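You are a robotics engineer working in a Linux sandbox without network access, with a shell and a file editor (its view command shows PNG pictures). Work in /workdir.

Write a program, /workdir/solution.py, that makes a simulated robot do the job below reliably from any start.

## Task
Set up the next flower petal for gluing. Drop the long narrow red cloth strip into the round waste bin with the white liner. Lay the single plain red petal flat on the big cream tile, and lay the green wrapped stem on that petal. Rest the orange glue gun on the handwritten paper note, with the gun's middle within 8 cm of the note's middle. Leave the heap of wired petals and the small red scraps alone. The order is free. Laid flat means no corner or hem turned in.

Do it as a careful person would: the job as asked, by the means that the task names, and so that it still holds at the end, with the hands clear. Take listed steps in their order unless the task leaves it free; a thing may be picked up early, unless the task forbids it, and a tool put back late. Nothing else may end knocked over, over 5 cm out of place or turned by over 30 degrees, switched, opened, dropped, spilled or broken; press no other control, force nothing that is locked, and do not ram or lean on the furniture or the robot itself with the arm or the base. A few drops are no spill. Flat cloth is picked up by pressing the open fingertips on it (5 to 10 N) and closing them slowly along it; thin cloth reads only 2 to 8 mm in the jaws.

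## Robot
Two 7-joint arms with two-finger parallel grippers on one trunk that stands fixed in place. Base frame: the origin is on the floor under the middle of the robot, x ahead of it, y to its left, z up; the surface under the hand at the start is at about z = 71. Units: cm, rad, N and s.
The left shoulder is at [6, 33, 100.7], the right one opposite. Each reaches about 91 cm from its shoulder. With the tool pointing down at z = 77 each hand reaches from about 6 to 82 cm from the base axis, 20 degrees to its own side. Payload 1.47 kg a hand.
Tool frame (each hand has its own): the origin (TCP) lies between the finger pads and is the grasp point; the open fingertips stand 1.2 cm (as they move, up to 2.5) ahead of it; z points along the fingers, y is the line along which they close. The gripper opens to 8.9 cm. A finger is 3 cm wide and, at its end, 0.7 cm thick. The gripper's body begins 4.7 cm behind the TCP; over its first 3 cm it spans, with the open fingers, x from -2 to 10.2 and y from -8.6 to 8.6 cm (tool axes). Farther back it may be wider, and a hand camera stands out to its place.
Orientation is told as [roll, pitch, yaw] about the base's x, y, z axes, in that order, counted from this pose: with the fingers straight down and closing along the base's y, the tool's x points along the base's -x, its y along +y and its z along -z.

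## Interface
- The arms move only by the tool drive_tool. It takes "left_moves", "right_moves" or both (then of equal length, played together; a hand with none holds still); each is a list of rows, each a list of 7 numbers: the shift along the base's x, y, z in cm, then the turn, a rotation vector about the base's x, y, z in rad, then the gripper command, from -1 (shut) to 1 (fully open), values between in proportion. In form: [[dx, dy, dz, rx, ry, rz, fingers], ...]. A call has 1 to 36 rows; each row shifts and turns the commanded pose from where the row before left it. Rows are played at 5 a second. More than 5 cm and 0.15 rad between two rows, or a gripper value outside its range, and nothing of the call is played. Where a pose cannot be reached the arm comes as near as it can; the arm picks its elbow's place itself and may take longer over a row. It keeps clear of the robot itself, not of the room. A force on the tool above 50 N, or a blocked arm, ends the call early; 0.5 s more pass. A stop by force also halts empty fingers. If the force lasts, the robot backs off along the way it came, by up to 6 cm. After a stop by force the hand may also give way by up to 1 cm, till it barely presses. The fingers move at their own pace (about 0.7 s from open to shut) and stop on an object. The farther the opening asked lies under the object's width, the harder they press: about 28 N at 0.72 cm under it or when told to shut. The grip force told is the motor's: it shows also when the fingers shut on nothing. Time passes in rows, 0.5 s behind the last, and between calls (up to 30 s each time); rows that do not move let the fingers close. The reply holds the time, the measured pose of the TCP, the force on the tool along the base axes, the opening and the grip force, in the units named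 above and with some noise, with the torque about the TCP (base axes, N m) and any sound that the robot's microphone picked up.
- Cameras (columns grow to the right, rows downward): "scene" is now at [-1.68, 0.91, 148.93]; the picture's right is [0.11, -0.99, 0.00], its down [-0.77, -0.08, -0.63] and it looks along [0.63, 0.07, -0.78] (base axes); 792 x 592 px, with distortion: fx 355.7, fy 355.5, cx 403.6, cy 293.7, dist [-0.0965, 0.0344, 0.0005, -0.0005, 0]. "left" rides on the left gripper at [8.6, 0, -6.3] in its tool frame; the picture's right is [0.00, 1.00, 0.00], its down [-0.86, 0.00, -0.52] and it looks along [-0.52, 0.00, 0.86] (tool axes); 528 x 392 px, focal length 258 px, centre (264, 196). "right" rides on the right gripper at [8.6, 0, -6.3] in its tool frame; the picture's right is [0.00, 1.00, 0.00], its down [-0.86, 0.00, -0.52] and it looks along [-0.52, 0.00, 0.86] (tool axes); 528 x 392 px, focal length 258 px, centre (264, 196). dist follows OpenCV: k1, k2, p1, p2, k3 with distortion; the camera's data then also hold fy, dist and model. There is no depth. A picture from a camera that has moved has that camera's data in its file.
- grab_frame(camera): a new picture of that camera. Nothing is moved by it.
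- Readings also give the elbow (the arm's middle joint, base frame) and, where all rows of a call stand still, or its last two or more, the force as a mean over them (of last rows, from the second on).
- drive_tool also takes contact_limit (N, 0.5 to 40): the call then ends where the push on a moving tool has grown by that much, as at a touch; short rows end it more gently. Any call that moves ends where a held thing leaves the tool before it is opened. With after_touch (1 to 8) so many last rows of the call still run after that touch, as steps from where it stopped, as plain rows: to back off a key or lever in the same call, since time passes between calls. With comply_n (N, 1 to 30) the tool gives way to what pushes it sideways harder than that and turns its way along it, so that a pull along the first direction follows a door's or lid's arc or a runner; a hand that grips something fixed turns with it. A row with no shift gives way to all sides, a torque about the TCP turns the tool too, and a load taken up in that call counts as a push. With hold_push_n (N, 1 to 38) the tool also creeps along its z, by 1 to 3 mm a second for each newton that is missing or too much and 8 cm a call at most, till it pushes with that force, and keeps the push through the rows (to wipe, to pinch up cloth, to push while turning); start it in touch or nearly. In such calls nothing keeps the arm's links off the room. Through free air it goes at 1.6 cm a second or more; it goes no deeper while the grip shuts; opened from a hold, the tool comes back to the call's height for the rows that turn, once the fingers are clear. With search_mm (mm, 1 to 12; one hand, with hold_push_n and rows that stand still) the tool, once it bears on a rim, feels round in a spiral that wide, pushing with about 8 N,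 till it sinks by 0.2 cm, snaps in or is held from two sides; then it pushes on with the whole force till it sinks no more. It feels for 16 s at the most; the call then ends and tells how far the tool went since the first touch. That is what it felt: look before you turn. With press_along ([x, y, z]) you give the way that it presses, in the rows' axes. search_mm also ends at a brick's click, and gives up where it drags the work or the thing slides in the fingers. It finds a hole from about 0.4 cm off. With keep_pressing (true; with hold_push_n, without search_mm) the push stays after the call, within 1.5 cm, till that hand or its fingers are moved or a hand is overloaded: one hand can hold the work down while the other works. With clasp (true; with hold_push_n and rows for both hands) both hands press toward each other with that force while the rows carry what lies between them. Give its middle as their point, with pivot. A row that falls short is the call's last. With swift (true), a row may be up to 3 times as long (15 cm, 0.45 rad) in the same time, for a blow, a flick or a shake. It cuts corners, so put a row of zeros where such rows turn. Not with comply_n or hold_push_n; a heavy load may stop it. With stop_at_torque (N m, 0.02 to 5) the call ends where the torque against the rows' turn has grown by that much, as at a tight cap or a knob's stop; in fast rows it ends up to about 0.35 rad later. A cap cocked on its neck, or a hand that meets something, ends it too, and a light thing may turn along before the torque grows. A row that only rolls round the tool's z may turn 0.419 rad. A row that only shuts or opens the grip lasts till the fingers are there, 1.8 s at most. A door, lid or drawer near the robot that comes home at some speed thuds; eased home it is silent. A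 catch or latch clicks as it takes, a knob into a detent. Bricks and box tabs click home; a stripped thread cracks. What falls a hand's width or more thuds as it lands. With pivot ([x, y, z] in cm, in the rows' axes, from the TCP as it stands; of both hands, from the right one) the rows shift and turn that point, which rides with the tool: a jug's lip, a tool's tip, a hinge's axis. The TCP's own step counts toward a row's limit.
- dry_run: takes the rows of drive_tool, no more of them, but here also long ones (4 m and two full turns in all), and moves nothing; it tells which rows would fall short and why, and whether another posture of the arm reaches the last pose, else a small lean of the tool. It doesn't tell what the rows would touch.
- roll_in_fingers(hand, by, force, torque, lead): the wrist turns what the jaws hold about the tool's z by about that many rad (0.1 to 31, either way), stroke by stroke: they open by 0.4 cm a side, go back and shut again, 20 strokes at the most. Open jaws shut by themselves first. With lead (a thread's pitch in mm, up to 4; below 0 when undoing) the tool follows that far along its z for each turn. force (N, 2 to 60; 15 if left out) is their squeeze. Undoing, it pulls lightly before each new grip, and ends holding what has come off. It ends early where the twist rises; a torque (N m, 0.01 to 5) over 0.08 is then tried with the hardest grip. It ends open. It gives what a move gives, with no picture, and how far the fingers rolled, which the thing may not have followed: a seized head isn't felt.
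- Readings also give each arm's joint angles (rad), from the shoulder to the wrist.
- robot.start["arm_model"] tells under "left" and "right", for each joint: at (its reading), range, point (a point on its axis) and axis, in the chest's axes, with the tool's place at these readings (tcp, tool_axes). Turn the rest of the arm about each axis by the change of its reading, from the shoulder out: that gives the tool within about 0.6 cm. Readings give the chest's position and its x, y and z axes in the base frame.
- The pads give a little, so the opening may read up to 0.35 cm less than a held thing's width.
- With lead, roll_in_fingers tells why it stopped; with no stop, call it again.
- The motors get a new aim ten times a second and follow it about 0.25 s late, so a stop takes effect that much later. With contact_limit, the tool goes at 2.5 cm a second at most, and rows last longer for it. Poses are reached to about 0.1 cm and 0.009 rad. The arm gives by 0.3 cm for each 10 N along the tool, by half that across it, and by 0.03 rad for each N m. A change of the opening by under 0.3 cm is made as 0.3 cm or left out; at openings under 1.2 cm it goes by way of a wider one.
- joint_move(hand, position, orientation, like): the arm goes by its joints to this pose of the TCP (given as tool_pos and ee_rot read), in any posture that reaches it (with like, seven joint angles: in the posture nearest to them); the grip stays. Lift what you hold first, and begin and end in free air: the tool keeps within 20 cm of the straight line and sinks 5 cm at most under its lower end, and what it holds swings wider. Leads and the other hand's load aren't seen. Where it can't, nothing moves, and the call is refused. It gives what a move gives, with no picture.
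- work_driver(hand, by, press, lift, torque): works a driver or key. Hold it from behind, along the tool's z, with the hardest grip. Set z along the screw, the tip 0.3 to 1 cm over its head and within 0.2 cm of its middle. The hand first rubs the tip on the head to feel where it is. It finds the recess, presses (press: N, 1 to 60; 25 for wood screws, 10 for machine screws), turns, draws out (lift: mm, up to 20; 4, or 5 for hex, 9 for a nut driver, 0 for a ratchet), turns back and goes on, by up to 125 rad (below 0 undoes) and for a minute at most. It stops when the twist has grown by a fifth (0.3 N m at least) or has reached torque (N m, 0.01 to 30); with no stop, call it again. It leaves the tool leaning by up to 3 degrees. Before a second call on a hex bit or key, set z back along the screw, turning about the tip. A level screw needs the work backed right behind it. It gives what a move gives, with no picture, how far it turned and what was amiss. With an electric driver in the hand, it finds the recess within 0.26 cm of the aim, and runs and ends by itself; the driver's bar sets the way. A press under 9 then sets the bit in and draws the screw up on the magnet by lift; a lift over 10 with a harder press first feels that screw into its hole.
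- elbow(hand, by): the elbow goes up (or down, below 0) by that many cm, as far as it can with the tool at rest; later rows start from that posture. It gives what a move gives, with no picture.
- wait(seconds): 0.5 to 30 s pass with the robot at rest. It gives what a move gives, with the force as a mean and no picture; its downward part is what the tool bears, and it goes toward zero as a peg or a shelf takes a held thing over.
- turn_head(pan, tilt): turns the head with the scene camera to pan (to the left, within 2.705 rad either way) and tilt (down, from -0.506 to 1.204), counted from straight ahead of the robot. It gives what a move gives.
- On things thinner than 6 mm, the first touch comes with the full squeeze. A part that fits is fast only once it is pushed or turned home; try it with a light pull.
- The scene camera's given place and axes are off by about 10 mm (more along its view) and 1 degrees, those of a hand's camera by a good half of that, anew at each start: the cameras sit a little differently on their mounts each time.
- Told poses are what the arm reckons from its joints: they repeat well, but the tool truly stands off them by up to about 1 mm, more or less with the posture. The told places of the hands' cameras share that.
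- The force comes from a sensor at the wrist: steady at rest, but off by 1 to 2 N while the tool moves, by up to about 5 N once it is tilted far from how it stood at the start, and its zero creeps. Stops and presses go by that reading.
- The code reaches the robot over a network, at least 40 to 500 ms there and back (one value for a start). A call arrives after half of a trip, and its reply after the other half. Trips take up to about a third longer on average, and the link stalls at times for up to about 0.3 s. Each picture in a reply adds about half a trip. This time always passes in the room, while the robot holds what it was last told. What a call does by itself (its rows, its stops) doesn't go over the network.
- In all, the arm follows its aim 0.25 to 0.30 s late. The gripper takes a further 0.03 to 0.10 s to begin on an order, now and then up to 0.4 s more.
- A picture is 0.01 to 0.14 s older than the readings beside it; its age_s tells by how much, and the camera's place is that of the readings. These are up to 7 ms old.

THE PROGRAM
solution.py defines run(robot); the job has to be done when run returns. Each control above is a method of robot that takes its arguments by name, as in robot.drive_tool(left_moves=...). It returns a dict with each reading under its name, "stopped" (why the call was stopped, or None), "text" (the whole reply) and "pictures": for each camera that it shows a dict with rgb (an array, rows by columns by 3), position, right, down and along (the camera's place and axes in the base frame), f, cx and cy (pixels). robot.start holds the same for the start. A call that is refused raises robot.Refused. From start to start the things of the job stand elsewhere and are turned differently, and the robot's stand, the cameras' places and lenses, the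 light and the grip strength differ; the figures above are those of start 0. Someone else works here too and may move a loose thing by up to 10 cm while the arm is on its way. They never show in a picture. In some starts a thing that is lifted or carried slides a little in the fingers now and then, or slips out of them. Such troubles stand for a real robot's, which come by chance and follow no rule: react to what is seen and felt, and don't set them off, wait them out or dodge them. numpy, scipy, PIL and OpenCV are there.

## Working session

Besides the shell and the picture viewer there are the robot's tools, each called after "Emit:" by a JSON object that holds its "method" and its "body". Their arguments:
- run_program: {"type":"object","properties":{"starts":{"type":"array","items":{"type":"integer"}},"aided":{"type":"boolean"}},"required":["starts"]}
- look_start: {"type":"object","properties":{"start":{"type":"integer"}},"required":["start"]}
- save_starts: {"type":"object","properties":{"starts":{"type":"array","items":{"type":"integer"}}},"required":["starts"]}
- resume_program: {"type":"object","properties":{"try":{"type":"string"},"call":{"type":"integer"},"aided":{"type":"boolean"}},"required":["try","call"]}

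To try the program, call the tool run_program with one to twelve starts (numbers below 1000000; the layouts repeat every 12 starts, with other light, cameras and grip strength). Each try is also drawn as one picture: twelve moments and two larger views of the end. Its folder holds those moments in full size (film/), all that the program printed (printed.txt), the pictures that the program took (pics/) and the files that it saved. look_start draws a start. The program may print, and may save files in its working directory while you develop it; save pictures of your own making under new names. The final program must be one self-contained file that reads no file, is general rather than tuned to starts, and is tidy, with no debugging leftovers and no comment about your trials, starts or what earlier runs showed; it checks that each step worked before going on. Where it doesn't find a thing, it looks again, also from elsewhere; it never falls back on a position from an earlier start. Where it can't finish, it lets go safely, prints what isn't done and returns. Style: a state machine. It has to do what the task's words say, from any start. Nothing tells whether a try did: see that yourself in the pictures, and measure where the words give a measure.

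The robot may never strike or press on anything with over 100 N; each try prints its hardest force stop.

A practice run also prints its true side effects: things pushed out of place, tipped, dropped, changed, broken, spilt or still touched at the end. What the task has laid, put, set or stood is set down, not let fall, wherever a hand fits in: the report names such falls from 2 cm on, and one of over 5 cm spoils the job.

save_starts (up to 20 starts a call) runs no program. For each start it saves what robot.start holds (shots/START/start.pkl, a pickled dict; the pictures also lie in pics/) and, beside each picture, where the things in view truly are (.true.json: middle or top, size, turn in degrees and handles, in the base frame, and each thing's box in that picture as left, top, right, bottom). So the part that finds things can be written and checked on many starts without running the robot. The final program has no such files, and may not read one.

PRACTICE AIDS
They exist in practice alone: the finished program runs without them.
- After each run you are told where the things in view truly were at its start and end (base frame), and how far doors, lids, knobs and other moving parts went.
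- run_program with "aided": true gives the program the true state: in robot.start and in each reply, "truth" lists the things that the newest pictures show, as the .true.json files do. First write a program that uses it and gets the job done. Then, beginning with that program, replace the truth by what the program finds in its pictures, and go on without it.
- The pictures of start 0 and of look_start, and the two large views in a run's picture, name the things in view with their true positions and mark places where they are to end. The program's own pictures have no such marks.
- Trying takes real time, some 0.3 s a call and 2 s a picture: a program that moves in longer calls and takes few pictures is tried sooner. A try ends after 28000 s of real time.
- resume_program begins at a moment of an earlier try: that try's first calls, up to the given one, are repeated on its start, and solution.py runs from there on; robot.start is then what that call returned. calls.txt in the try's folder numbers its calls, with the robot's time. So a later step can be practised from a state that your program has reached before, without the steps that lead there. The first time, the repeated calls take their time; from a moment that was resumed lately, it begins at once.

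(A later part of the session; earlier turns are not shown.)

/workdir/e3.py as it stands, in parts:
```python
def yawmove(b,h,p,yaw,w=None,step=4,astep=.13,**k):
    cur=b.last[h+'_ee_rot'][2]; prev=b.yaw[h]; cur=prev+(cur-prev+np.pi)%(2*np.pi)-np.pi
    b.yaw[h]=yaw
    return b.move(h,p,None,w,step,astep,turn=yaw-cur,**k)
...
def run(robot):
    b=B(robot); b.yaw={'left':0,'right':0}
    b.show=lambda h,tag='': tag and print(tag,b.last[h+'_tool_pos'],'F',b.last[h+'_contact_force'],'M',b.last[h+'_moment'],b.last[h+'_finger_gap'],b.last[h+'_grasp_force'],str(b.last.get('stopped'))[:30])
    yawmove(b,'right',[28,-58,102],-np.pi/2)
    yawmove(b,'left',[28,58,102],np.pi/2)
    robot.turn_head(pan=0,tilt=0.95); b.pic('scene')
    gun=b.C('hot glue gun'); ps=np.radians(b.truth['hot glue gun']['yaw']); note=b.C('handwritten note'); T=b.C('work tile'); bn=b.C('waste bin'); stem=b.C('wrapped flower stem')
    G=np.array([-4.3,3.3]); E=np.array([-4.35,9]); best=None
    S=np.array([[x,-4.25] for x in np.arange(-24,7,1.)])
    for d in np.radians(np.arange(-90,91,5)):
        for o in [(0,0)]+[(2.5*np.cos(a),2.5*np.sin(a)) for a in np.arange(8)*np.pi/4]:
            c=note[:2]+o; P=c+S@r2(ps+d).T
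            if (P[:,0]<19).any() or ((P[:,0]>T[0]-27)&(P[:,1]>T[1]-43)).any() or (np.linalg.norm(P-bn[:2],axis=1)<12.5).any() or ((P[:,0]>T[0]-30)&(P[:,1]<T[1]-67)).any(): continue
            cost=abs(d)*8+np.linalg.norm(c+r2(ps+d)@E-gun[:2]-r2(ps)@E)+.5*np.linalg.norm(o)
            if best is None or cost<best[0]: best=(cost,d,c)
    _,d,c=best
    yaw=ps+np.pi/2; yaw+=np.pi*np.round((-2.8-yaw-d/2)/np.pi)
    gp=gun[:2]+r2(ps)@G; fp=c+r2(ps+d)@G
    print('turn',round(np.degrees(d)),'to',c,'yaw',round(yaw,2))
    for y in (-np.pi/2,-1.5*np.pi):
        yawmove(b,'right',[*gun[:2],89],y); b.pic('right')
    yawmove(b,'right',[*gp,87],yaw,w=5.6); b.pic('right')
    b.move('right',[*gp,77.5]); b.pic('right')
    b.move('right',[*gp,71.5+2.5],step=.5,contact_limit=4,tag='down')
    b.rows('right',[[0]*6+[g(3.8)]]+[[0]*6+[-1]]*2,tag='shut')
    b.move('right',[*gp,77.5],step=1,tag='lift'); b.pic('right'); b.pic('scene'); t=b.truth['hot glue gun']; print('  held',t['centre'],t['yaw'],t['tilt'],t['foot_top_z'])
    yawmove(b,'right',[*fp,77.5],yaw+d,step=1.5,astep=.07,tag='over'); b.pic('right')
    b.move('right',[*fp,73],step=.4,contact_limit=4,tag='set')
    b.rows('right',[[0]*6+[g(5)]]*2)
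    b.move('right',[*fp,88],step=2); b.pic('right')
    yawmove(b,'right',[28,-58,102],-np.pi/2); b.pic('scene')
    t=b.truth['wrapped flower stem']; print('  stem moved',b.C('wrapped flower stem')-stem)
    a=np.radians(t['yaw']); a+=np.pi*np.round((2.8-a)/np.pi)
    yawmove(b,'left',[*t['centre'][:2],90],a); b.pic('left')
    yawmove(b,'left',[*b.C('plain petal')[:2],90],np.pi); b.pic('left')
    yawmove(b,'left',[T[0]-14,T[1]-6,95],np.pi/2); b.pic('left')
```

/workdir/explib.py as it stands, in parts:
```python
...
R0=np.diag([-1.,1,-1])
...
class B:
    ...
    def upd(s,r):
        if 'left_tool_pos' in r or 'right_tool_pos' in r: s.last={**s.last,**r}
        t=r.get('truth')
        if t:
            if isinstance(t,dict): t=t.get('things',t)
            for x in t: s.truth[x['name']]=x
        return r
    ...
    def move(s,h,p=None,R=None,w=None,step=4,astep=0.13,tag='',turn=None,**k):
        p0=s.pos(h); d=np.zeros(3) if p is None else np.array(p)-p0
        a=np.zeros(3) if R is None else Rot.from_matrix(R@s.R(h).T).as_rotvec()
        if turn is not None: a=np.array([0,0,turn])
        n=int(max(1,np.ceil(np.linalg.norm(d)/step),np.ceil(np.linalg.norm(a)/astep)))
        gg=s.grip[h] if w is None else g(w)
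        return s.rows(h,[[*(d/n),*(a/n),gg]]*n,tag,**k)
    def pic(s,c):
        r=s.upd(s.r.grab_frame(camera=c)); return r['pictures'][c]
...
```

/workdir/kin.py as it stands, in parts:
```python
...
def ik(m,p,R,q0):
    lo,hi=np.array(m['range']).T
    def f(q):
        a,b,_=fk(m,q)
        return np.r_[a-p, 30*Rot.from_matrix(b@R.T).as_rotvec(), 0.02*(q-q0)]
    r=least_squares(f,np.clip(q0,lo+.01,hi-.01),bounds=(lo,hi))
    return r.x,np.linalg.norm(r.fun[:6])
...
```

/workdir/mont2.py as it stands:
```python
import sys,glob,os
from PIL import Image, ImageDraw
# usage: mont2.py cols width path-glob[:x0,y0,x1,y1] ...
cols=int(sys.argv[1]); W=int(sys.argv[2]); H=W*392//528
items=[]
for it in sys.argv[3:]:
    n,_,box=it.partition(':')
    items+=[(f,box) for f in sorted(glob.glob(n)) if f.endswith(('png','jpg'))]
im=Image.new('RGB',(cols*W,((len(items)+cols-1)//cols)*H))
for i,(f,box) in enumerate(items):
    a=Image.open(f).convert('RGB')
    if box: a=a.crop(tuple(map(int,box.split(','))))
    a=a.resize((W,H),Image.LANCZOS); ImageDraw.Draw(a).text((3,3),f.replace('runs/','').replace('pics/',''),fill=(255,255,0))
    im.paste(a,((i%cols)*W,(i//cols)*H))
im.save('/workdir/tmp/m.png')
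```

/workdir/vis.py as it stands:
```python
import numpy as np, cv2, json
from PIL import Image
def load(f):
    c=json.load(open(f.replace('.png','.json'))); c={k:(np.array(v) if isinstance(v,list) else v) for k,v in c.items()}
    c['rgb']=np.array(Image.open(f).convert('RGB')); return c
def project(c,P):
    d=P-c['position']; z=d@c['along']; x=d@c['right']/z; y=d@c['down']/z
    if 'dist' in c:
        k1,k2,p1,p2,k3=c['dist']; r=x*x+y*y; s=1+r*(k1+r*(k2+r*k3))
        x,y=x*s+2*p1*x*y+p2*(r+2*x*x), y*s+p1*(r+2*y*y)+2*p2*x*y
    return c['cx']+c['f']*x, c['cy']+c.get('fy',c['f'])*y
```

View /workdir/tmp/m.png

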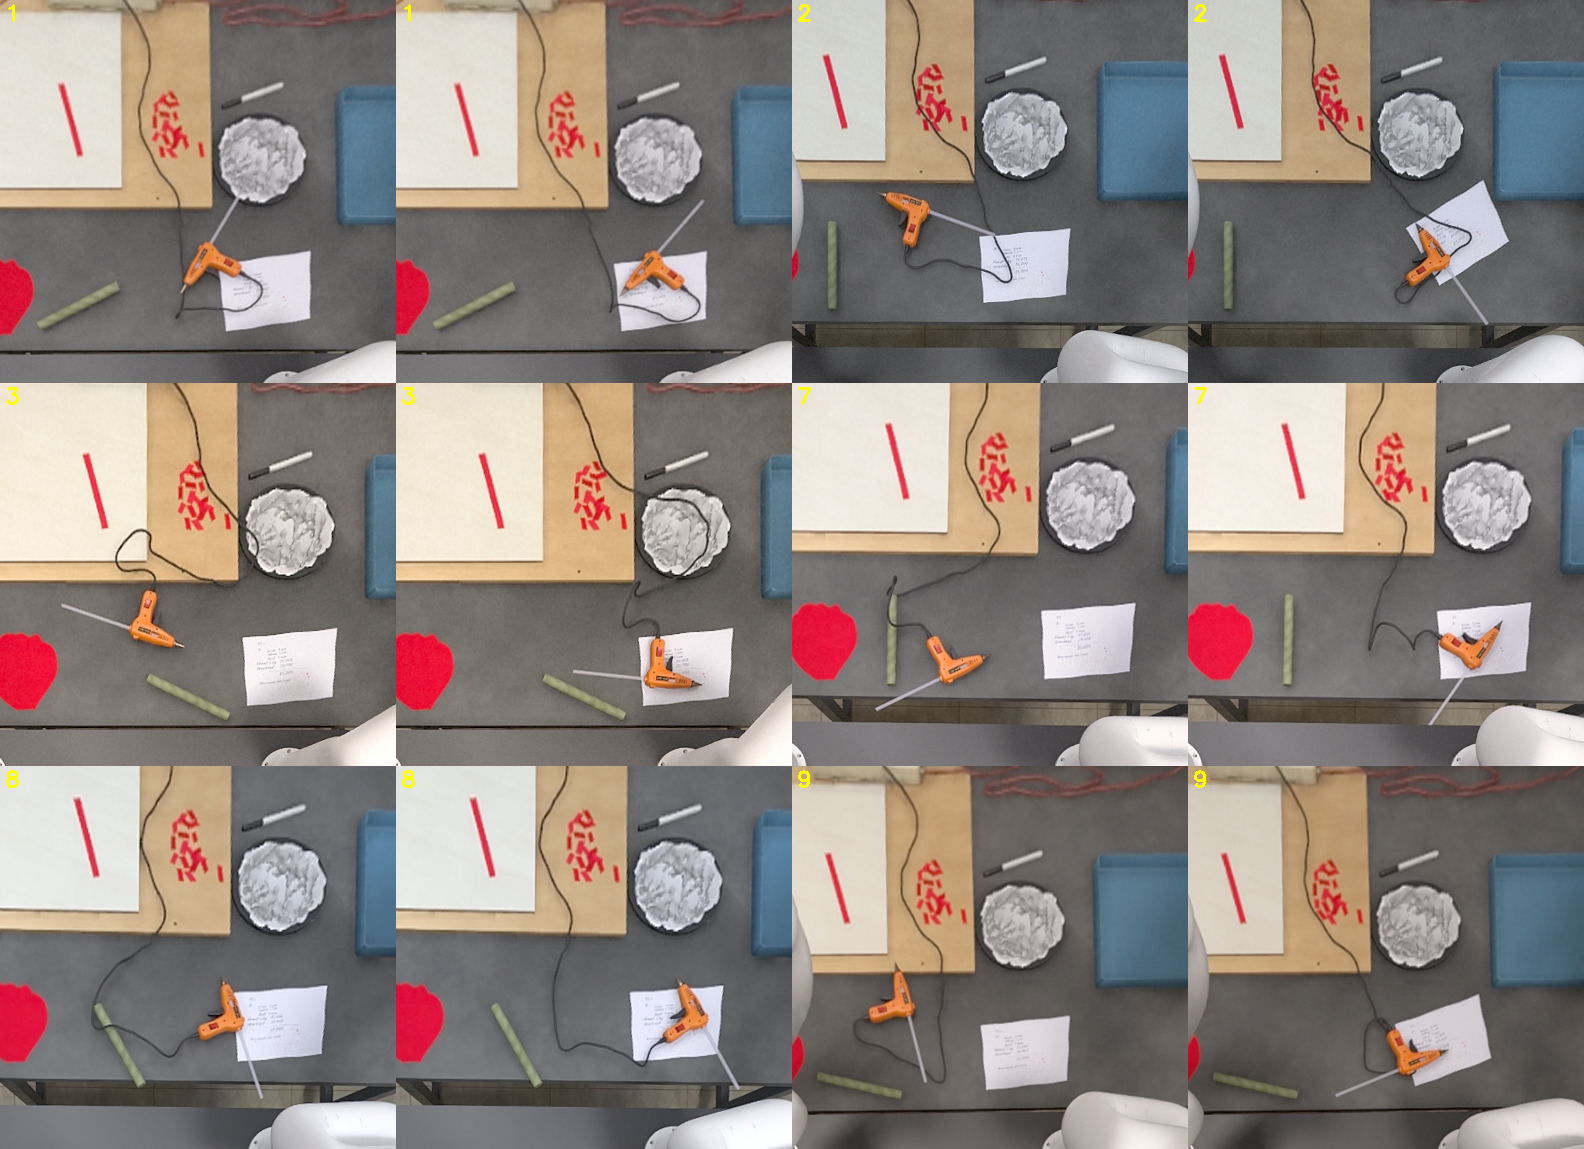

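```bash
cd /workdir; ls runs/004_start2/film; python3 mont2.py 4 390 'runs/004_start2/pics/02[1249]*' 'runs/004_start9/pics/02[1249]*' 'runs/004_start7/pics/02[1249]*'; python3 - <<'E'
import re
for s in (2,9,7): print(open(f'/workdir/runs/004_start{s}/calls.txt').read().replace('\n','; ').replace('drive_tool','d').replace('grab_frame','g'))
E
```

```text
00_0s.png
01_8s.png
02_9s.png
03_14s.png
04_20s.png
05_25s.png
06_30s.png
07_30s.png
08_38s.png
09_46s.png
10_46s.png
11_49s.png
1 4.3 s d; 2 7.5 s d; 3 8.7 s turn_head; 4 8.8 s g; 5 13.8 s d; 6 13.8 s g; 7 19.6 s d; 8 19.7 s g; 9 23.2 s d; 10 23.3 s g; 11 24.6 s d; 12 24.7 s g; 13 26.8 s d; 14 28.5 s d; 15 29.9 s d; 16 30.0 s g; 17 30.2 s g; 18 34.5 s d; 19 34.6 s g; 20 37.5 s d; 21 38.8 s d; 22 40.8 s d; 23 40.9 s g; 24 45.6 s d; 25 45.7 s g; 26 47.3 s d; 27 47.4 s g; 28 48.3 s d; 29 48.4 s g; 30 49.3 s d; 31 49.4 s g; 
1 3.4 s d; 2 6.7 s d; 3 7.9 s turn_head; 4 8.0 s g; 5 12.5 s d; 6 12.6 s g; 7 18.3 s d; 8 18.4 s g; 9 24.3 s d; 10 24.4 s g; 11 25.7 s d; 12 25.8 s g; 13 27.9 s d; 14 29.6 s d; 15 31.0 s d; 16 31.1 s g; 17 31.3 s g; 18 36.0 s d; 19 36.1 s g; 20 38.9 s d; 21 40.1 s d; 22 42.2 s d; 23 42.3 s g; 24 45.2 s d; 25 45.3 s g; 26 47.4 s d; 27 47.5 s g; 28 48.4 s d; 29 48.5 s g; 30 49.4 s d; 31 49.5 s g; 
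1 3.4 s d; 2 7.1 s d; 3 8.5 s turn_head; 4 8.8 s g; 5 13.5 s d; 6 13.8 s g; 7 20.7 s d; 8 21.0 s g; 9 25.3 s d; 10 25.7 s g; 11 27.3 s d; 12 27.7 s g; 13 30.3 s d; 14 32.2 s d; 15 33.9 s d; 16 34.2 s g; 17 34.7 s g; 18 39.3 s d; 19 39.7 s g; 20 42.9 s d; 21 44.4 s d; 22 46.9 s d; 23 47.3 s g; 24 50.1 s d; 25 50.5 s g; 26 54.3 s d; 27 54.6 s g; 28 56.7 s d; 29 57.0 s g; 30 60.6 s d; 31 61.0 s g; 
```

View /workdir/tmp/m.png

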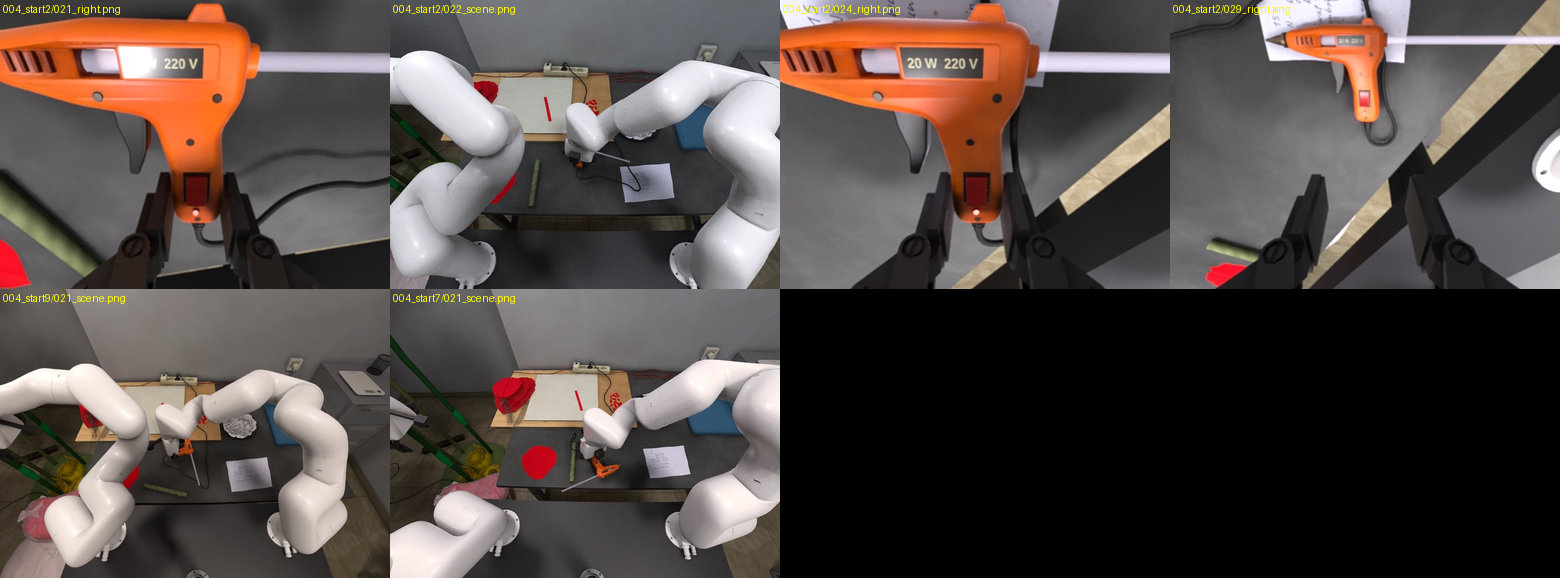

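```bash
cd /workdir
python3 - <<'E'
from kin import *
d=pickle.load(open('shots/0/start.pkl','rb'))
np.set_printoptions(precision=2,suppress=True)
for h,s in (('left',1),('right',-1)):
    m=d['arm_model'][h]
    R=Rot.from_rotvec([0,0,s*np.pi/2]).as_matrix()@R0
    print(ik(m,np.array([42,s*37,102]),R,np.array([-0.1,-0.2,0,2.1,0,1.2,-1.6])))
E
python3 - <<'E'
s=open('/workdir/e3.py').read()
s=s.replace("""    yawmove(b,'right',[28,-58,102],-np.pi/2)
    yawmove(b,'left',[28,58,102],np.pi/2)
""","""    park(b,'left'); park(b,'right')
""")
s=s.replace("def r2","""def park(b,h):
    s=1 if h=='left' else -1
    b.upd(b.r.joint_move(hand=h,position=[42,37*s,102],orientation=[0,0,s*np.pi/2],like=[-.11,-.3,0,2.15,0,1.3,-1.68])); b.yaw[h]=s*np.pi/2
    print('park',h,b.last['time'],b.last[h+'_joint angles'])
def r2""")
s=s.replace("cost=abs(d)*8+np.linalg.norm(c+r2(ps+d)@E-gun[:2]-r2(ps)@E)+.5*np.linalg.norm(o)",
"""pl=T[:2]+[21,-12]; nat=np.angle(complex(*(c-pl))/complex(*(gun[:2]-pl)))
            cost=abs(d-nat)*10+.5*np.linalg.norm(o)+.2*np.linalg.norm(c-gun[:2])""")
s=s.replace("(P[:,0]<19)","(P[:,0]<21)").replace("2.5*np.cos(a),2.5*np.sin(a)","3.5*np.cos(a),3.5*np.sin(a)")
s=s.replace("b.move('right',[*gp,77.5],step=1,tag='lift')","b.move('right',[*gp,88],step=1.5,tag='lift')")
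s=s.replace("yawmove(b,'right',[*fp,77.5],yaw+d,step=1.5,astep=.07,tag='over'); b.pic('right')","yawmove(b,'right',[*fp,88],yaw+d,step=1.5,astep=.07,tag='over'); b.pic('right'); b.pic('scene'); b.move('right',[*fp,76],step=1.5)")
s=s.replace("yawmove(b,'right',[28,-58,102],-np.pi/2); b.pic('scene')","park(b,'right'); b.pic('scene')")
s=s.replace(",tag='down'","").replace(",tag='shut'","")
open('/workdir/e4.py','w').write(s)
E
cat explib.py e4.py > solution.py
```

```text
(array([-0.09, -0.39, -0.02,  2.27, -0.01,  1.26, -1.68]), np.float64(6.166762932251417e-06))
(array([-0.09, -0.39, -0.02,  2.27, -0.01,  1.26, -1.68]), np.float64(6.156285928789383e-06))
```

Emit:
{"method": "run_program", "body": {"starts": [14,21,23,19,15], "aided": true}}

```text
start 14: the program ran to its end; ended at 57 s after 33 calls; force stops 0; side effects: none; picture: runs/005_start14/film.png
truly, at the start (base frame, cm): cloth strip middle [74.1, 18.2, 72.9], its own corners [[82.2, 21.2, 72.9], [65.6, 16.8, 72.8], [66.0, 15.4, 72.7], [82.6, 19.7, 72.8]], 100% lying open; waste bin middle [66.2, -24.2, 61.8], turned -90.0 degrees; plain petal middle [35.9, 35.0, 71.2], its own corners [[29.2, 39.7, 71.0], [26.7, 32.0, 71.0], [40.8, 28.3, 71.0], [43.0, 39.8, 71.0]], 100% lying open; work tile top [78.8, 27.0, 72.7], turned -90.0 degrees; wrapped flower stem middle [35.0, 19.0, 72.0], turned 0.0 degrees; hot glue gun middle [45.5, 4.6, 72.3], turned 71.0 degrees; handwritten note middle [36.0, -25.0, 71.0], its own corners [[27.5, -15.5, 71.0], [29.5, -34.5, 71.0], [44.7, -35.6, 71.0], [42.7, -14.5, 71.0]], 100% lying open; glue gun switch middle [43.0, 0.9, 73.7], turned to 12.0 degrees (shut -12.0, open 12.0); glue stick in the gun middle [45.0, -10.1, 72.3], slid to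 0.0 (shut 0.0, open 9.0); glue gun trigger middle [46.2, 3.0, 72.3], turned to -0.0 degrees (shut 0.0, open 22.0); glue gun cord middle [61.0, -6.2, 72.8]
truly, at the end (base frame, cm): cloth strip middle [74.1, 18.2, 72.9], its own corners [[82.2, 21.2, 72.9], [65.6, 16.8, 72.8], [66.0, 15.4, 72.7], [82.6, 19.7, 72.8]], 100% lying open; waste bin middle [66.2, -24.2, 61.8], turned -90.0 degrees; plain petal middle [35.9, 35.0, 71.2], its own corners [[29.2, 39.7, 71.0], [26.7, 32.0, 71.0], [40.8, 28.3, 71.0], [43.0, 39.8, 71.0]], 100% lying open; work tile top [78.8, 27.0, 72.7], turned -90.0 degrees; wrapped flower stem middle [35.0, 19.0, 72.0], turned 0.0 degrees; hot glue gun middle [36.0, -25.0, 72.3], turned 91.0 degrees; handwritten note middle [38.8, -28.7, 71.0], its own corners [[29.9, -19.6, 71.0], [32.7, -38.5, 71.0], [48.0, -38.9, 71.0], [45.0, -18.0, 71.0]], 100% lying open; ceramic work tile middle [78.8, 27.0, 72.3], turned -90.0 degrees; glue stick in the gun middle [40.7, -38.9, 72.4], slid to 0.0 (shut 0.0, open 9.0); glue gun switch middle [34.9, -29.3, 73.7], turned to 12.0 degrees (shut -12.0, open 12.0); glue gun trigger middle [37.3, -26.2, 72.4], turned to -0.0 degrees (shut 0.0, open 22.0); cloth offcut middle [70.9, -0.7, 72.1], its own corners [[69.5, -0.8, 72.0], [71.7, -1.8, 72.0], [72.3, -0.7, 72.0], [70.1, 0.3, 72.0]], 100% lying open; cloth offcut middle [67.5, -2.1, 72.1], its own corners [[66.0, -2.9, 72.0], [68.8, -2.5, 72.1], [68.9, -1.2, 72.0], [66.1, -1.7, 72.0]], 100% lying open; cloth offcut middle [70.2, -3.0, 72.1], its own corners [[69.0, -4.3, 72.0], [71.7, -3.0, 72.0], [71.4, -1.7, 72.0], [68.7, -3.0, 72.0]], 100% lying open; cloth offcut middle [74.1, -1.8, 72.0], its own corners [[72.6, -1.9, 72.0], [75.5, -2.7, 72.0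], [75.7, -1.6, 72.0], [72.8, -0.8, 72.0]], 100% lying open; cloth offcut middle [67.2, -4.2, 72.1], its own corners [[66.1, -5.8, 72.0], [68.4, -4.2, 72.1], [68.3, -2.7, 72.0], [66.0, -4.3, 72.0]], 100% lying open
truly, parts that move: glue gun switch turns from -12 (shut) to 12 (open) degrees: 12 at the start, 12 to 12 on the way, 12 at the end; glue stick in the gun slides from 0 (shut) to 90 (open) mm: 0 at the start, 0 to 0 on the way, 0 at the end; glue gun trigger turns from 0 (shut) to 22 (open) degrees: -0 at the start, -0 to -0 on the way, -0 at the end
park left 2.1 [-0.01, -0.391, -0.087, 2.272, -0.033, 1.262, -1.649]
park right 4.7 [-0.012, -0.389, -0.082, 2.271, -0.033, 1.262, -1.648]
turn 20 to [ 36. -25.] yaw -3.47
lift [40.96, 1.59, 88.05] F [-0.4, 0.1, -1.8] M [0.0, 0.02, -0.01] 3.02 27.3 None
  held [45.5, 4.6, 86.3] 71.0 0 [85.0, 87.6]
over [32.81, -29.4, 87.99] F [0.1, 0.0, -0.8] M [0.01, 0.07, 0.01] 3.02 27.9 None
set [32.85, -29.33, 73.99] F [0.2, -0.2, 0.9] M [0.05, -0.08, -0.02] 2.99 28.5 stopped in row 8 (right hand):
park right 47.0 [-0.012, -0.398, -0.086, 2.278, -0.035, 1.257, -1.646]
  stem moved [0. 0. 0.]

start 21: the program ran to its end; ended at 60 s after 33 calls; force stops 0; side effects: none; picture: runs/005_start21/film.png
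truly, at the start (base frame, cm): cloth strip middle [69.1, 18.3, 72.9], its own corners [[77.2, 21.2, 72.9], [60.6, 16.8, 72.8], [61.0, 15.4, 72.7], [77.6, 19.7, 72.8]], 100% lying open; waste bin middle [61.2, -24.2, 61.8], turned -90.0 degrees; plain petal middle [30.9, 35.0, 71.2], its own corners [[24.2, 39.7, 71.0], [21.7, 32.0, 71.0], [35.8, 28.3, 71.0], [38.0, 39.8, 71.0]], 100% lying open; work tile top [73.8, 27.0, 72.7], turned -90.0 degrees; wrapped flower stem middle [23.4, 13.8, 72.0], turned 76.0 degrees; hot glue gun middle [44.7, 8.1, 72.4], turned 13.0 degrees; handwritten note middle [31.0, -25.0, 71.0], its own corners [[22.5, -15.5, 71.0], [24.4, -34.5, 71.0], [39.7, -35.6, 71.0], [37.7, -14.5, 71.0]], 100% lying open; glue gun cord middle [55.7, 1.5, 72.7]; cloth offcut middle [62.2, -4.2, 72.1], its own corners [[61.1, -5.8, 72.0], [63.4, -4.2, 72.1], [63.3, -2.7, 72.0], [61.0, -4.3, 72.0]], 100% lying open; cloth offcut middle [62.5, -2.1, 72.1], its own corners [[61.0, -2.9, 72.0], [63.8, -2.5, 72.1], [63.9, -1.2, 72.0], [61.1, -1.7, 72.0]], 100% lying open; cloth offcut middle [64.3, -5.1, 72.1], its own corners [[63.1, -5.3, 72.1], [65.6, -6.5, 72.2], [65.5, -4.9, 72.2], [63.0, -3.7, 72.0]], 100% lying open; cloth offcut middle [62.9, -10.9, 72.1], its own corners [[61.1, -11.6, 72.0], [64.6, -11.2, 72.0], [64.7, -10.1, 72.0], [61.2, -10.5, 72.0]], 100% lying open; glue gun trigger middle [43.7, 6.6, 72.4], turned to -0.0 degrees (shut 0.0, open 22.0); cloth offcut middle [64.3, -7.4, 72.1], its own corners [[63.7, -8.3, 72.0], [65.9, -7.5, 72.1], [65.0, -6.5, 72.1], [62.8, -7.3, 72.0]], 100% lying open; cloth offcut middle [65.2, -3.0, 72.1], its own corners [[64.0, -4.3, 72.0], [66.7, -3.0, 72.0], [66.4, -1.7, 72.0], [63.7, -3.0, 72.0]],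 100% lying open; cloth offcut middle [65.8, -5.1, 72.2], its own corners [[64.5, -5.7, 72.2], [66.7, -5.7, 72.2], [67.2, -4.5, 72.2], [65.0, -4.5, 72.2]], 100% lying open
truly, at the end (base frame, cm): cloth strip middle [69.1, 18.3, 72.9], its own corners [[77.2, 21.2, 72.9], [60.6, 16.8, 72.8], [61.0, 15.4, 72.7], [77.6, 19.7, 72.8]], 100% lying open; waste bin middle [61.2, -24.2, 61.8], turned -90.0 degrees; plain petal middle [30.9, 35.0, 71.2], its own corners [[24.2, 39.7, 71.0], [21.7, 32.0, 71.0], [35.8, 28.3, 71.0], [38.0, 39.8, 71.0]], 100% lying open; work tile top [73.8, 27.0, 72.7], turned -90.0 degrees; wrapped flower stem middle [23.4, 13.8, 72.0], turned 76.0 degrees; hot glue gun middle [34.4, -25.0, 72.3], turned 48.0 degrees; handwritten note middle [34.2, -29.2, 71.0], its own corners [[26.1, -19.3, 71.0], [27.2, -38.4, 71.0], [42.4, -40.1, 71.0], [41.3, -19.0, 71.0]], 100% lying open; ceramic work tile middle [73.8, 27.0, 72.3], turned -90.0 degrees; glue gun switch middle [30.6, -27.4, 73.7], turned to 12.0 degrees (shut -12.0, open 12.0); glue gun trigger middle [34.4, -26.7, 72.4], turned to -0.0 degrees (shut 0.0, open 22.0); glue stick in the gun middle [28.3, -38.3, 72.4], slid to 0.0 (shut 0.0, open 9.0); cloth offcut middle [62.5, -2.2, 72.1], its own corners [[61.2, -3.1, 72.0], [63.9, -2.4, 72.0], [63.9, -1.2, 72.0], [61.1, -1.9, 72.0]], 100% lying open; cloth offcut middle [65.3, -3.3, 72.1], its own corners [[63.9, -4.4, 72.0], [66.7, -3.5, 72.0], [66.6, -2.2, 72.0], [63.8, -3.1, 72.0]], 100% lying open; cloth offcut middle [72.6, -0.7, 72.1], its own corners [[71.7, -1.4, 72.1], [74.2, -1.2, 72.1], [73.5, -0.1, 72.0], [70.9, -0.3, 72.0]], 100% lying open; cloth offcut middle [62.1, -4.3, 72.1], its own corners [[61.0, -5.8, 72.1],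 [63.4, -4.3, 72.1], [63.3, -2.8, 72.0], [60.9, -4.3, 72.0]], 100% lying open; cloth offcut middle [68.6, -2.8, 72.0], its own corners [[67.0, -3.0, 72.0], [69.8, -4.0, 72.0], [70.2, -2.7, 72.0], [67.4, -1.7, 72.0]], 100% lying open
truly, parts that move: glue gun trigger turns from 0 (shut) to 22 (open) degrees: -0 at the start, -0 to -0 on the way, -0 at the end; glue gun switch turns from -12 (shut) to 12 (open) degrees: 12 at the start, 12 to 12 on the way, 12 at the end; glue stick in the gun slides from 0 (shut) to 90 (open) mm: -0 at the start, -0 to -0 on the way, 0 at the end
park left 6.0 [0.0, -0.396, -0.094, 2.274, -0.037, 1.26, -1.649]
park right 8.0 [-0.021, -0.398, -0.077, 2.278, -0.033, 1.257, -1.651]
turn 35 to [ 34.5 -25. ] yaw -4.49
lift [39.76, 10.31, 88.03] F [-0.1, 0.2, -0.9] M [0.05, -0.01, 0.01] 3.04 28.3 None
  held [44.7, 8.1, 86.5] 13.0 1 [85.1, 87.9]
over [29.1, -26.1, 88.04] F [0.3, -0.3, -1.2] M [0.08, 0.08, 0.01] 3.04 27.8 None
set [29.12, -25.98, 73.87] F [0.1, -0.1, -1.0] M [0.07, 0.05, 0.02] 3.04 28.1 stopped in row 8 (right hand):
park right 49.4 [-0.01, -0.396, -0.086, 2.274, -0.033, 1.26, -1.653]
  stem moved [0. 0. 0.]

start 23: the program ran to its end; ended at 57 s after 33 calls; force stops 0; side effects: none; picture: runs/005_start23/film.png
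truly, at the start (base frame, cm): cloth strip middle [74.1, 18.2, 72.9], its own corners [[82.2, 21.2, 72.9], [65.6, 16.8, 72.8], [66.0, 15.4, 72.7], [82.6, 19.7, 72.8]], 100% lying open; waste bin middle [66.2, -24.2, 61.8], turned -90.0 degrees; plain petal middle [35.9, 35.0, 71.2], its own corners [[29.2, 39.7, 71.0], [26.7, 32.0, 71.0], [40.8, 28.3, 71.0], [43.0, 39.8, 71.0]], 100% lying open; work tile top [78.8, 27.0, 72.7], turned -90.0 degrees; wrapped flower stem middle [35.4, 21.7, 72.0], turned 18.0 degrees; hot glue gun middle [30.5, 9.6, 72.3], turned 92.0 degrees; handwritten note middle [36.0, -25.0, 71.0], its own corners [[27.4, -15.4, 71.0], [29.4, -34.5, 71.0], [44.7, -35.5, 71.0], [42.7, -14.5, 71.0]], 100% lying open; glue stick in the gun middle [35.5, -4.2, 72.3], slid to 0.0 (shut 0.0, open 9.0); glue gun cord middle [58.8, -3.4, 72.7]; glue gun switch middle [29.5, 5.3, 73.7], turned to 12.0 degrees (shut -12.0, open 12.0); glue gun trigger middle [31.8, 8.4, 72.3], turned to -0.0 degrees (shut 0.0, open 22.0); cloth offcut middle [67.2, -4.2, 72.1], its own corners [[66.1, -5.8, 72.0], [68.4, -4.2, 72.1], [68.3, -2.7, 72.0], [66.0, -4.3, 72.0]], 100% lying open; cloth offcut middle [67.9, -10.9, 72.1], its own corners [[66.1, -11.7, 72.0], [69.6, -11.2, 72.0], [69.7, -10.1, 72.0], [66.2, -10.5, 72.0]], 100% lying open; cloth offcut middle [67.5, -2.1, 72.1], its own corners [[66.0, -2.9, 72.0], [68.8, -2.5, 72.1], [68.9, -1.2, 72.0], [66.1, -1.7, 72.0]], 100% lying open; cloth offcut middle [69.3, -7.4, 72.1], its own corners [[68.6, -8.3, 72.0], [70.9, -7.5, 72.1], [70.0, -6.5, 72.1], [67.8, -7.4, 72.0]], 100% lying open; cloth offcut middle [69.3, -5.1, 72.1], its own corners [[68.1, -5.4, 72.1], [70.6, -6.5, 72.2], [70.5, -4.9, 72.2], [68.0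, -3.7, 72.0]], 100% lying open
truly, at the end (base frame, cm): cloth strip middle [74.1, 18.2, 72.9], its own corners [[82.2, 21.2, 72.9], [65.6, 16.8, 72.8], [66.0, 15.4, 72.7], [82.6, 19.7, 72.8]], 100% lying open; waste bin middle [66.2, -24.2, 61.8], turned -90.0 degrees; plain petal middle [35.9, 35.0, 71.2], its own corners [[29.2, 39.7, 71.0], [26.7, 32.0, 71.0], [40.8, 28.3, 71.0], [43.0, 39.8, 71.0]], 100% lying open; work tile top [78.8, 27.0, 72.7], turned -90.0 degrees; wrapped flower stem middle [35.4, 21.7, 72.0], turned 18.0 degrees; hot glue gun middle [33.7, -22.4, 72.3], turned 117.0 degrees; handwritten note middle [36.0, -24.7, 71.0], its own corners [[27.3, -15.3, 71.0], [29.5, -34.3, 71.0], [44.8, -35.2, 71.0], [42.6, -14.2, 71.0]], 100% lying open; ceramic work tile middle [78.8, 27.0, 72.3], turned -90.0 degrees; glue stick in the gun middle [43.9, -33.0, 72.4], slid to 0.0 (shut 0.0, open 9.0); glue gun switch middle [34.6, -26.8, 73.7], turned to 12.0 degrees (shut -12.0, open 12.0); cloth offcut middle [70.9, -0.7, 72.1], its own corners [[69.5, -0.8, 72.0], [71.7, -1.8, 72.0], [72.3, -0.7, 72.0], [70.1, 0.3, 72.0]], 100% lying open; cloth offcut middle [67.5, -2.1, 72.1], its own corners [[66.0, -2.9, 72.0], [68.8, -2.5, 72.0], [68.9, -1.2, 72.0], [66.1, -1.7, 72.1]], 100% lying open; cloth offcut middle [74.4, -0.5, 72.0], its own corners [[72.9, -1.1, 72.0], [75.9, -1.1, 72.0], [75.8, 0.0, 72.0], [72.8, 0.0, 72.0]], 100% lying open; glue gun trigger middle [35.3, -23.1, 72.4], turned to -0.0 degrees (shut 0.0, open 22.0); cloth offcut middle [70.2, -3.0, 72.1], its own corners [[69.0, -4.3, 72.0], [71.7, -3.0, 72.0], [71.4, -1.7, 72.0], [68.7, -3.0, 72.0]], 100% lying open; cloth offcut middle [77.6, -0.8, 72.1], its own corners [[76.6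, -1.4, 72.1], [79.2, -1.2, 72.1], [78.5, -0.2, 72.0], [75.9, -0.4, 72.0]], 100% lying open
truly, parts that move: glue stick in the gun slides from 0 (shut) to 90 (open) mm: 0 at the start, 0 to 0 on the way, 0 at the end; glue gun switch turns from -12 (shut) to 12 (open) degrees: 12 at the start, 12 to 12 on the way, 12 at the end; glue gun trigger turns from 0 (shut) to 22 (open) degrees: -0 at the start, -0 to -0 on the way, -0 at the end
park left 2.4 [-0.01, -0.394, -0.086, 2.276, -0.035, 1.258, -1.646]
park right 4.5 [0.0, -0.394, -0.096, 2.274, -0.04, 1.26, -1.641]
turn 25 to [ 33.53 -22.53] yaw -3.11
lift [27.33, 5.24, 88.01] F [0.0, -0.3, -1.9] M [0.03, 0.07, 0.0] 2.99 23.3 None
  held [30.6, 9.7, 86.3] 92.0 0 [84.9, 87.6]
over [32.62, -27.89, 87.93] F [0.1, -0.2, -1.3] M [0.0, 0.08, 0.01] 2.99 23.8 None
set [32.62, -27.87, 73.95] F [-0.3, 0.1, 0.6] M [0.08, -0.07, 0.01] 2.99 23.9 stopped in row 8 (right hand):
park right 47.1 [-0.017, -0.398, -0.077, 2.279, -0.033, 1.257, -1.651]
  stem moved [0. 0. 0.]

start 19: the program ran to its end; ended at 59 s after 33 calls; force stops 0; side effects: none; picture: runs/005_start19/film.png
truly, at the start (base frame, cm): cloth strip middle [74.1, 8.2, 72.9], its own corners [[82.2, 11.2, 72.9], [65.6, 6.8, 72.8], [66.0, 5.4, 72.7], [82.6, 9.7, 72.8]], 100% lying open; waste bin middle [66.2, -34.2, 61.8], turned -90.0 degrees; plain petal middle [35.9, 25.0, 71.2], its own corners [[29.2, 29.7, 71.0], [26.7, 22.0, 71.0], [40.8, 18.3, 71.0], [43.0, 29.8, 71.0]], 100% lying open; work tile top [78.8, 17.0, 72.7], turned -90.0 degrees; wrapped flower stem middle [35.0, 9.0, 72.0], turned 0.0 degrees; hot glue gun middle [33.5, -5.7, 72.3], turned -63.0 degrees; handwritten note middle [36.0, -35.0, 71.0],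 its own corners [[27.4, -25.5, 71.0], [29.4, -44.5, 71.0], [44.7, -45.6, 71.0], [42.7, -24.5, 71.0]], 100% lying open; glue gun switch middle [32.6, -1.3, 73.7], turned to 12.0 degrees (shut -12.0, open 12.0); glue gun trigger middle [31.8, -5.1, 72.3], turned to -0.0 degrees (shut 0.0, open 22.0); glue stick in the gun middle [23.3, 4.9, 72.3], slid to 0.0 (shut 0.0, open 9.0); glue gun cord middle [64.1, -2.9, 73.8]; cloth offcut middle [67.2, -14.2, 72.1], its own corners [[66.1, -15.8, 72.0], [68.4, -14.2, 72.1], [68.3, -12.7, 72.0], [66.0, -14.3, 72.0]], 100% lying open; cloth offcut middle [67.5, -12.1, 72.1], its own corners [[66.0, -12.9, 72.0], [68.8, -12.5, 72.1], [68.9, -11.2, 72.0], [66.1, -11.7, 72.0]], 100% lying open; cloth offcut middle [67.9, -20.9, 72.1], its own corners [[66.1, -21.7, 72.0], [69.6, -21.2, 72.0], [69.7, -20.1, 72.0], [66.2, -20.5, 72.0]], 100% lying open; cloth offcut middle [69.3, -15.1, 72.1], its own corners [[68.1, -15.4, 72.1], [70.6, -16.5, 72.2], [70.5, -14.9, 72.2], [68.0, -13.7, 72.0]], 100% lying open; cloth offcut middle [69.3, -17.4, 72.1], its own corners [[68.6, -18.3, 72.0], [70.9, -17.5, 72.1], [70.0, -16.5, 72.1], [67.8, -17.4, 72.0]], 100% lying open
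truly, at the end (base frame, cm): cloth strip middle [74.1, 8.2, 72.9], its own corners [[82.2, 11.2, 72.9], [65.6, 6.8, 72.8], [66.0, 5.4, 72.7], [82.6, 9.7, 72.8]], 100% lying open; waste bin middle [66.2, -34.2, 61.8], turned -90.0 degrees; plain petal middle [35.9, 25.0, 71.2], its own corners [[29.2, 29.7, 71.0], [26.7, 22.0, 71.0], [40.8, 18.3, 71.0], [43.0, 29.8, 71.0]], 100% lying open; work tile top [78.8, 17.0, 72.7], turned -90.0 degrees; wrapped flower stem middle [35.0, 9.0, 72.0], turned 0.0 degrees; hot glue gun middle [36.8, -33.5, 72.3], turned -40.0 degrees; handwritten note middle [36.0, -35.0, 71.0], its own corners [[27.4, -25.5, 71.0], [29.6, -44.6, 71.0], [44.9, -45.4, 71.0], [42.6, -24.4, 71.0]], 100% lying open; ceramic work tile middle [78.8, 17.0, 72.3], turned -90.0 degrees; glue gun switch middle [34.3, -29.8, 73.7], turned to 12.0 degrees (shut -12.0, open 12.0); glue gun trigger middle [35.0, -33.6, 72.4], turned to -0.0 degrees (shut 0.0, open 22.0); cloth offcut middle [67.5, -12.1, 72.1], its own corners [[66.0, -12.9, 72.0], [68.8, -12.5, 72.0], [68.9, -11.2, 72.0], [66.1, -11.7, 72.1]], 100% lying open; cloth offcut middle [74.5, -10.8, 72.0], its own corners [[73.0, -11.4, 72.0], [76.0, -11.2, 72.0], [75.9, -10.1, 72.0], [72.9, -10.3, 72.0]], 100% lying open; glue gun cord middle [64.3, -15.1, 73.8]; cloth offcut middle [77.7, -10.8, 72.1], its own corners [[76.8, -11.4, 72.1], [79.3, -11.2, 72.1], [78.6, -10.1, 72.0], [76.0, -10.4, 72.0]], 100% lying open; cloth offcut middle [67.3, -14.3, 72.1], its own corners [[66.0, -15.7, 72.0], [68.5, -14.4, 72.1], [68.6, -12.9, 72.0], [66.1, -14.2, 72.0]], 100% lying open; cloth offcut middle [70.5, -13.9, 72.0], its own corners [[69.1, -14.9, 72.0], [72.0, -14.1, 72.0], [71.9, -12.8, 72.0],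 [69.0, -13.6, 72.0]], 100% lying open
truly, parts that move: glue gun switch turns from -12 (shut) to 12 (open) degrees: 12 at the start, 12 to 12 on the way, 12 at the end; glue gun trigger turns from 0 (shut) to 22 (open) degrees: -0 at the start, -0 to -0 on the way, -0 at the end; glue stick in the gun slides from 0 (shut) to 90 (open) mm: 0 at the start, 0 to 0 on the way, 0 at the end
park left 2.3 [-0.017, -0.394, -0.08, 2.276, -0.035, 1.258, -1.648]
park right 4.9 [-0.014, -0.398, -0.086, 2.279, -0.031, 1.257, -1.651]
turn 0 to [ 36. -35.] yaw -2.67
lift [34.41, -0.42, 88.0] F [0.0, 0.2, -1.5] M [0.0, -0.05, 0.01] 3.03 28.0 None
  held [33.5, -5.7, 86.4] -64.0 0 [85.0, 87.7]
over [37.05, -29.57, 88.0] F [-0.1, 0.5, -1.4] M [-0.04, -0.06, 0.04] 3.03 27.9 None
set [37.1, -29.65, 73.95] F [-0.1, 0.0, -0.3] M [0.03, -0.05, 0.04] 3.0 28.3 stopped in row 8 (right hand):
park right 48.6 [-0.019, -0.394, -0.082, 2.274, -0.028, 1.26, -1.656]
  stem moved [0. 0. 0.]

start 15: the program ran to its end; ended at 51 s after 33 calls; force stops 0; side effects: none; picture: runs/005_start15/film.png
truly, at the start (base frame, cm): cloth strip middle [69.1, 8.2, 72.9], its own corners [[77.2, 11.2, 72.9], [60.6, 6.8, 72.8], [61.0, 5.4, 72.7], [77.6, 9.7, 72.8]], 100% lying open; waste bin middle [61.2, -34.2, 61.8], turned -90.0 degrees; plain petal middle [30.9, 25.0, 71.2], its own corners [[24.2, 29.7, 71.0], [21.7, 22.0, 71.0], [35.8, 18.3, 71.0], [38.0, 29.8, 71.0]], 100% lying open; work tile top [73.8, 17.0, 72.7], turned -90.0 degrees; wrapped flower stem middle [24.0, -12.1, 72.0], turned 64.0 degrees; hot glue gun middle [41.2, -6.8, 72.3], turned -109.0 degrees; handwritten note middle [31.0, -35.0, 71.0], its own corners [[22.4, -25.5, 71.0], [24.4, -44.5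, 71.0], [39.7, -45.6, 71.0], [37.7, -24.5, 71.0]], 100% lying open; glue gun switch middle [43.7, -3.1, 73.7], turned to 12.0 degrees (shut -12.0, open 12.0); glue gun trigger middle [40.5, -5.2, 72.4], turned to -0.0 degrees (shut 0.0, open 22.0); glue stick in the gun middle [41.6, 7.9, 72.4], slid to 0.0 (shut 0.0, open 9.0); cloth offcut middle [62.2, -14.2, 72.1], its own corners [[61.1, -15.8, 72.0], [63.4, -14.2, 72.1], [63.3, -12.7, 72.0], [61.0, -14.3, 72.0]], 100% lying open; cloth offcut middle [62.5, -12.1, 72.1], its own corners [[61.0, -12.9, 72.0], [63.8, -12.5, 72.1], [63.9, -11.2, 72.0], [61.1, -11.7, 72.0]], 100% lying open; glue gun cord middle [65.5, -11.1, 73.9]; stem wire middle [60.3, 38.2, 72.1], turned -4.0 degrees; cloth offcut middle [64.3, -15.1, 72.1], its own corners [[63.1, -15.4, 72.1], [65.6, -16.5, 72.2], [65.5, -14.9, 72.2], [63.0, -13.7, 72.0]], 100% lying open; cloth offcut middle [62.9, -20.9, 72.1], its own corners [[61.1, -21.7, 72.0], [64.6, -21.2, 72.0], [64.7, -20.1, 72.0], [61.2, -20.5, 72.0]], 100% lying open
truly, at the end (base frame, cm): cloth strip middle [69.1, 8.2, 72.9], its own corners [[77.2, 11.2, 72.9], [60.6, 6.8, 72.8], [61.0, 5.4, 72.7], [77.6, 9.7, 72.8]], 100% lying open; waste bin middle [61.2, -34.2, 61.8], turned -90.0 degrees; plain petal middle [30.9, 25.0, 71.2], its own corners [[24.2, 29.7, 71.0], [21.7, 22.0, 71.0], [35.8, 18.3, 71.0], [38.0, 29.8, 71.0]], 100% lying open; work tile top [73.8, 17.0, 72.7], turned -90.0 degrees; wrapped flower stem middle [24.0, -12.1, 72.0], turned 64.0 degrees; hot glue gun middle [30.9, -35.1, 72.3], turned -90.0 degrees; handwritten note middle [31.0, -35.0, 71.0], its own corners [[22.4, -25.5, 71.0], [24.4, -44.5, 71.0], [39.7, -45.6, 71.0], [37.7, -24.5, 71.0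]], 100% lying open; ceramic work tile middle [73.8, 17.0, 72.3], turned -90.0 degrees; glue gun switch middle [32.1, -30.8, 73.7], turned to 12.0 degrees (shut -12.0, open 12.0); glue gun trigger middle [29.7, -33.8, 72.4], turned to -0.0 degrees (shut 0.0, open 22.0); cloth offcut middle [65.9, -10.7, 72.1], its own corners [[64.5, -10.8, 72.0], [66.7, -11.8, 72.0], [67.3, -10.7, 72.0], [65.1, -9.7, 72.0]], 100% lying open; cloth offcut middle [62.5, -12.1, 72.1], its own corners [[61.0, -12.9, 72.0], [63.8, -12.5, 72.1], [63.9, -11.2, 72.0], [61.1, -11.7, 72.0]], 100% lying open; cloth offcut middle [69.3, -10.5, 72.0], its own corners [[67.8, -11.0, 72.0], [70.8, -11.0, 72.0], [70.8, -9.9, 72.0], [67.8, -9.9, 72.0]], 100% lying open; cloth offcut middle [65.2, -13.0, 72.1], its own corners [[64.0, -14.3, 72.0], [66.7, -13.0, 72.0], [66.4, -11.7, 72.0], [63.7, -13.0, 72.0]], 100% lying open; cloth offcut middle [68.4, -12.8, 72.0], its own corners [[66.8, -13.0, 72.0], [69.7, -13.9, 72.0], [70.0, -12.5, 72.0], [67.2, -11.7, 72.0]], 100% lying open; cloth offcut middle [62.2, -14.2, 72.1], its own corners [[61.1, -15.8, 72.0], [63.4, -14.2, 72.1], [63.3, -12.7, 72.0], [61.0, -14.3, 72.0]], 100% lying open
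truly, parts that move: glue gun switch turns from -12 (shut) to 12 (open) degrees: 12 at the start, 12 to 12 on the way, 12 at the end; glue gun trigger turns from 0 (shut) to 22 (open) degrees: -0 at the start, -0 to -0 on the way, -0 at the end; glue stick in the gun slides from 0 (shut) to 90 (open) mm: 0 at the start, 0 to 0 on the way, 0 at the end
park left 2.0 [-0.009, -0.394, -0.087, 2.274, -0.035, 1.26, -1.649]
park right 4.0 [-0.012, -0.393, -0.084, 2.272, -0.033, 1.262, -1.651]
turn 20 to [ 31. -35.] yaw -3.47
lift [45.66, -3.83, 87.93] F [0.0, -0.1, -1.7] M [-0.01, -0.05, 0.0] 3.01 26.1 None
  held [41.2, -6.9, 86.3] -109.0 0 [85.0, 87.6]
over [34.29, -30.67, 88.0] F [0.7, 0.0, -1.0] M [0.02, 0.01, 0.02] 3.01 25.7 None
set [34.22, -30.68, 73.99] F [-0.2, 0.2, 0.9] M [-0.05, -0.04, 0.0] 3.01 26.0 stopped in row 7 (right hand):
park right 40.0 [-0.009, -0.394, -0.086, 2.274, -0.037, 1.258, -1.649]
  stem moved [0. 0. 0.]
```

```bash
cd /workdir; cat > ortho_runs.py <<'E'
import sys,glob
from vis import *
# ortho_runs.py cols file...
cols=int(sys.argv[1]); ims=[]
for f in sys.argv[2:]:
    c=load(f); S=4.0
    y,x=np.meshgrid(np.arange(20,-60,-1/S),np.arange(90,10,-1/S))
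    P=np.dstack([x,y,71.5+0*x]); u,v=project(c,P)
    im=cv2.remap(c['rgb'],u.astype('f4'),v.astype('f4'),cv2.INTER_CUBIC)
    im=np.clip(255*(im/255.)**0.65,0,255).astype('u1'); cv2.putText(im,f.replace('runs/','').replace('pics/',''),(5,14),0,.45,(255,255,0),1)
    ims.append(im)
while len(ims)%cols: ims.append(ims[0]*0)
Image.fromarray(np.vstack([np.hstack(ims[i:i+cols]) for i in range(0,len(ims),cols)])).save('tmp/m.png')
E
python3 ortho_runs.py 5 $(for k in 2 4 5; do for s in 14 21 23 19 15; do ls runs/005_start$s/pics/*scene.png | sed -n ${k}p; done; done)
```

```text
(no output)
```

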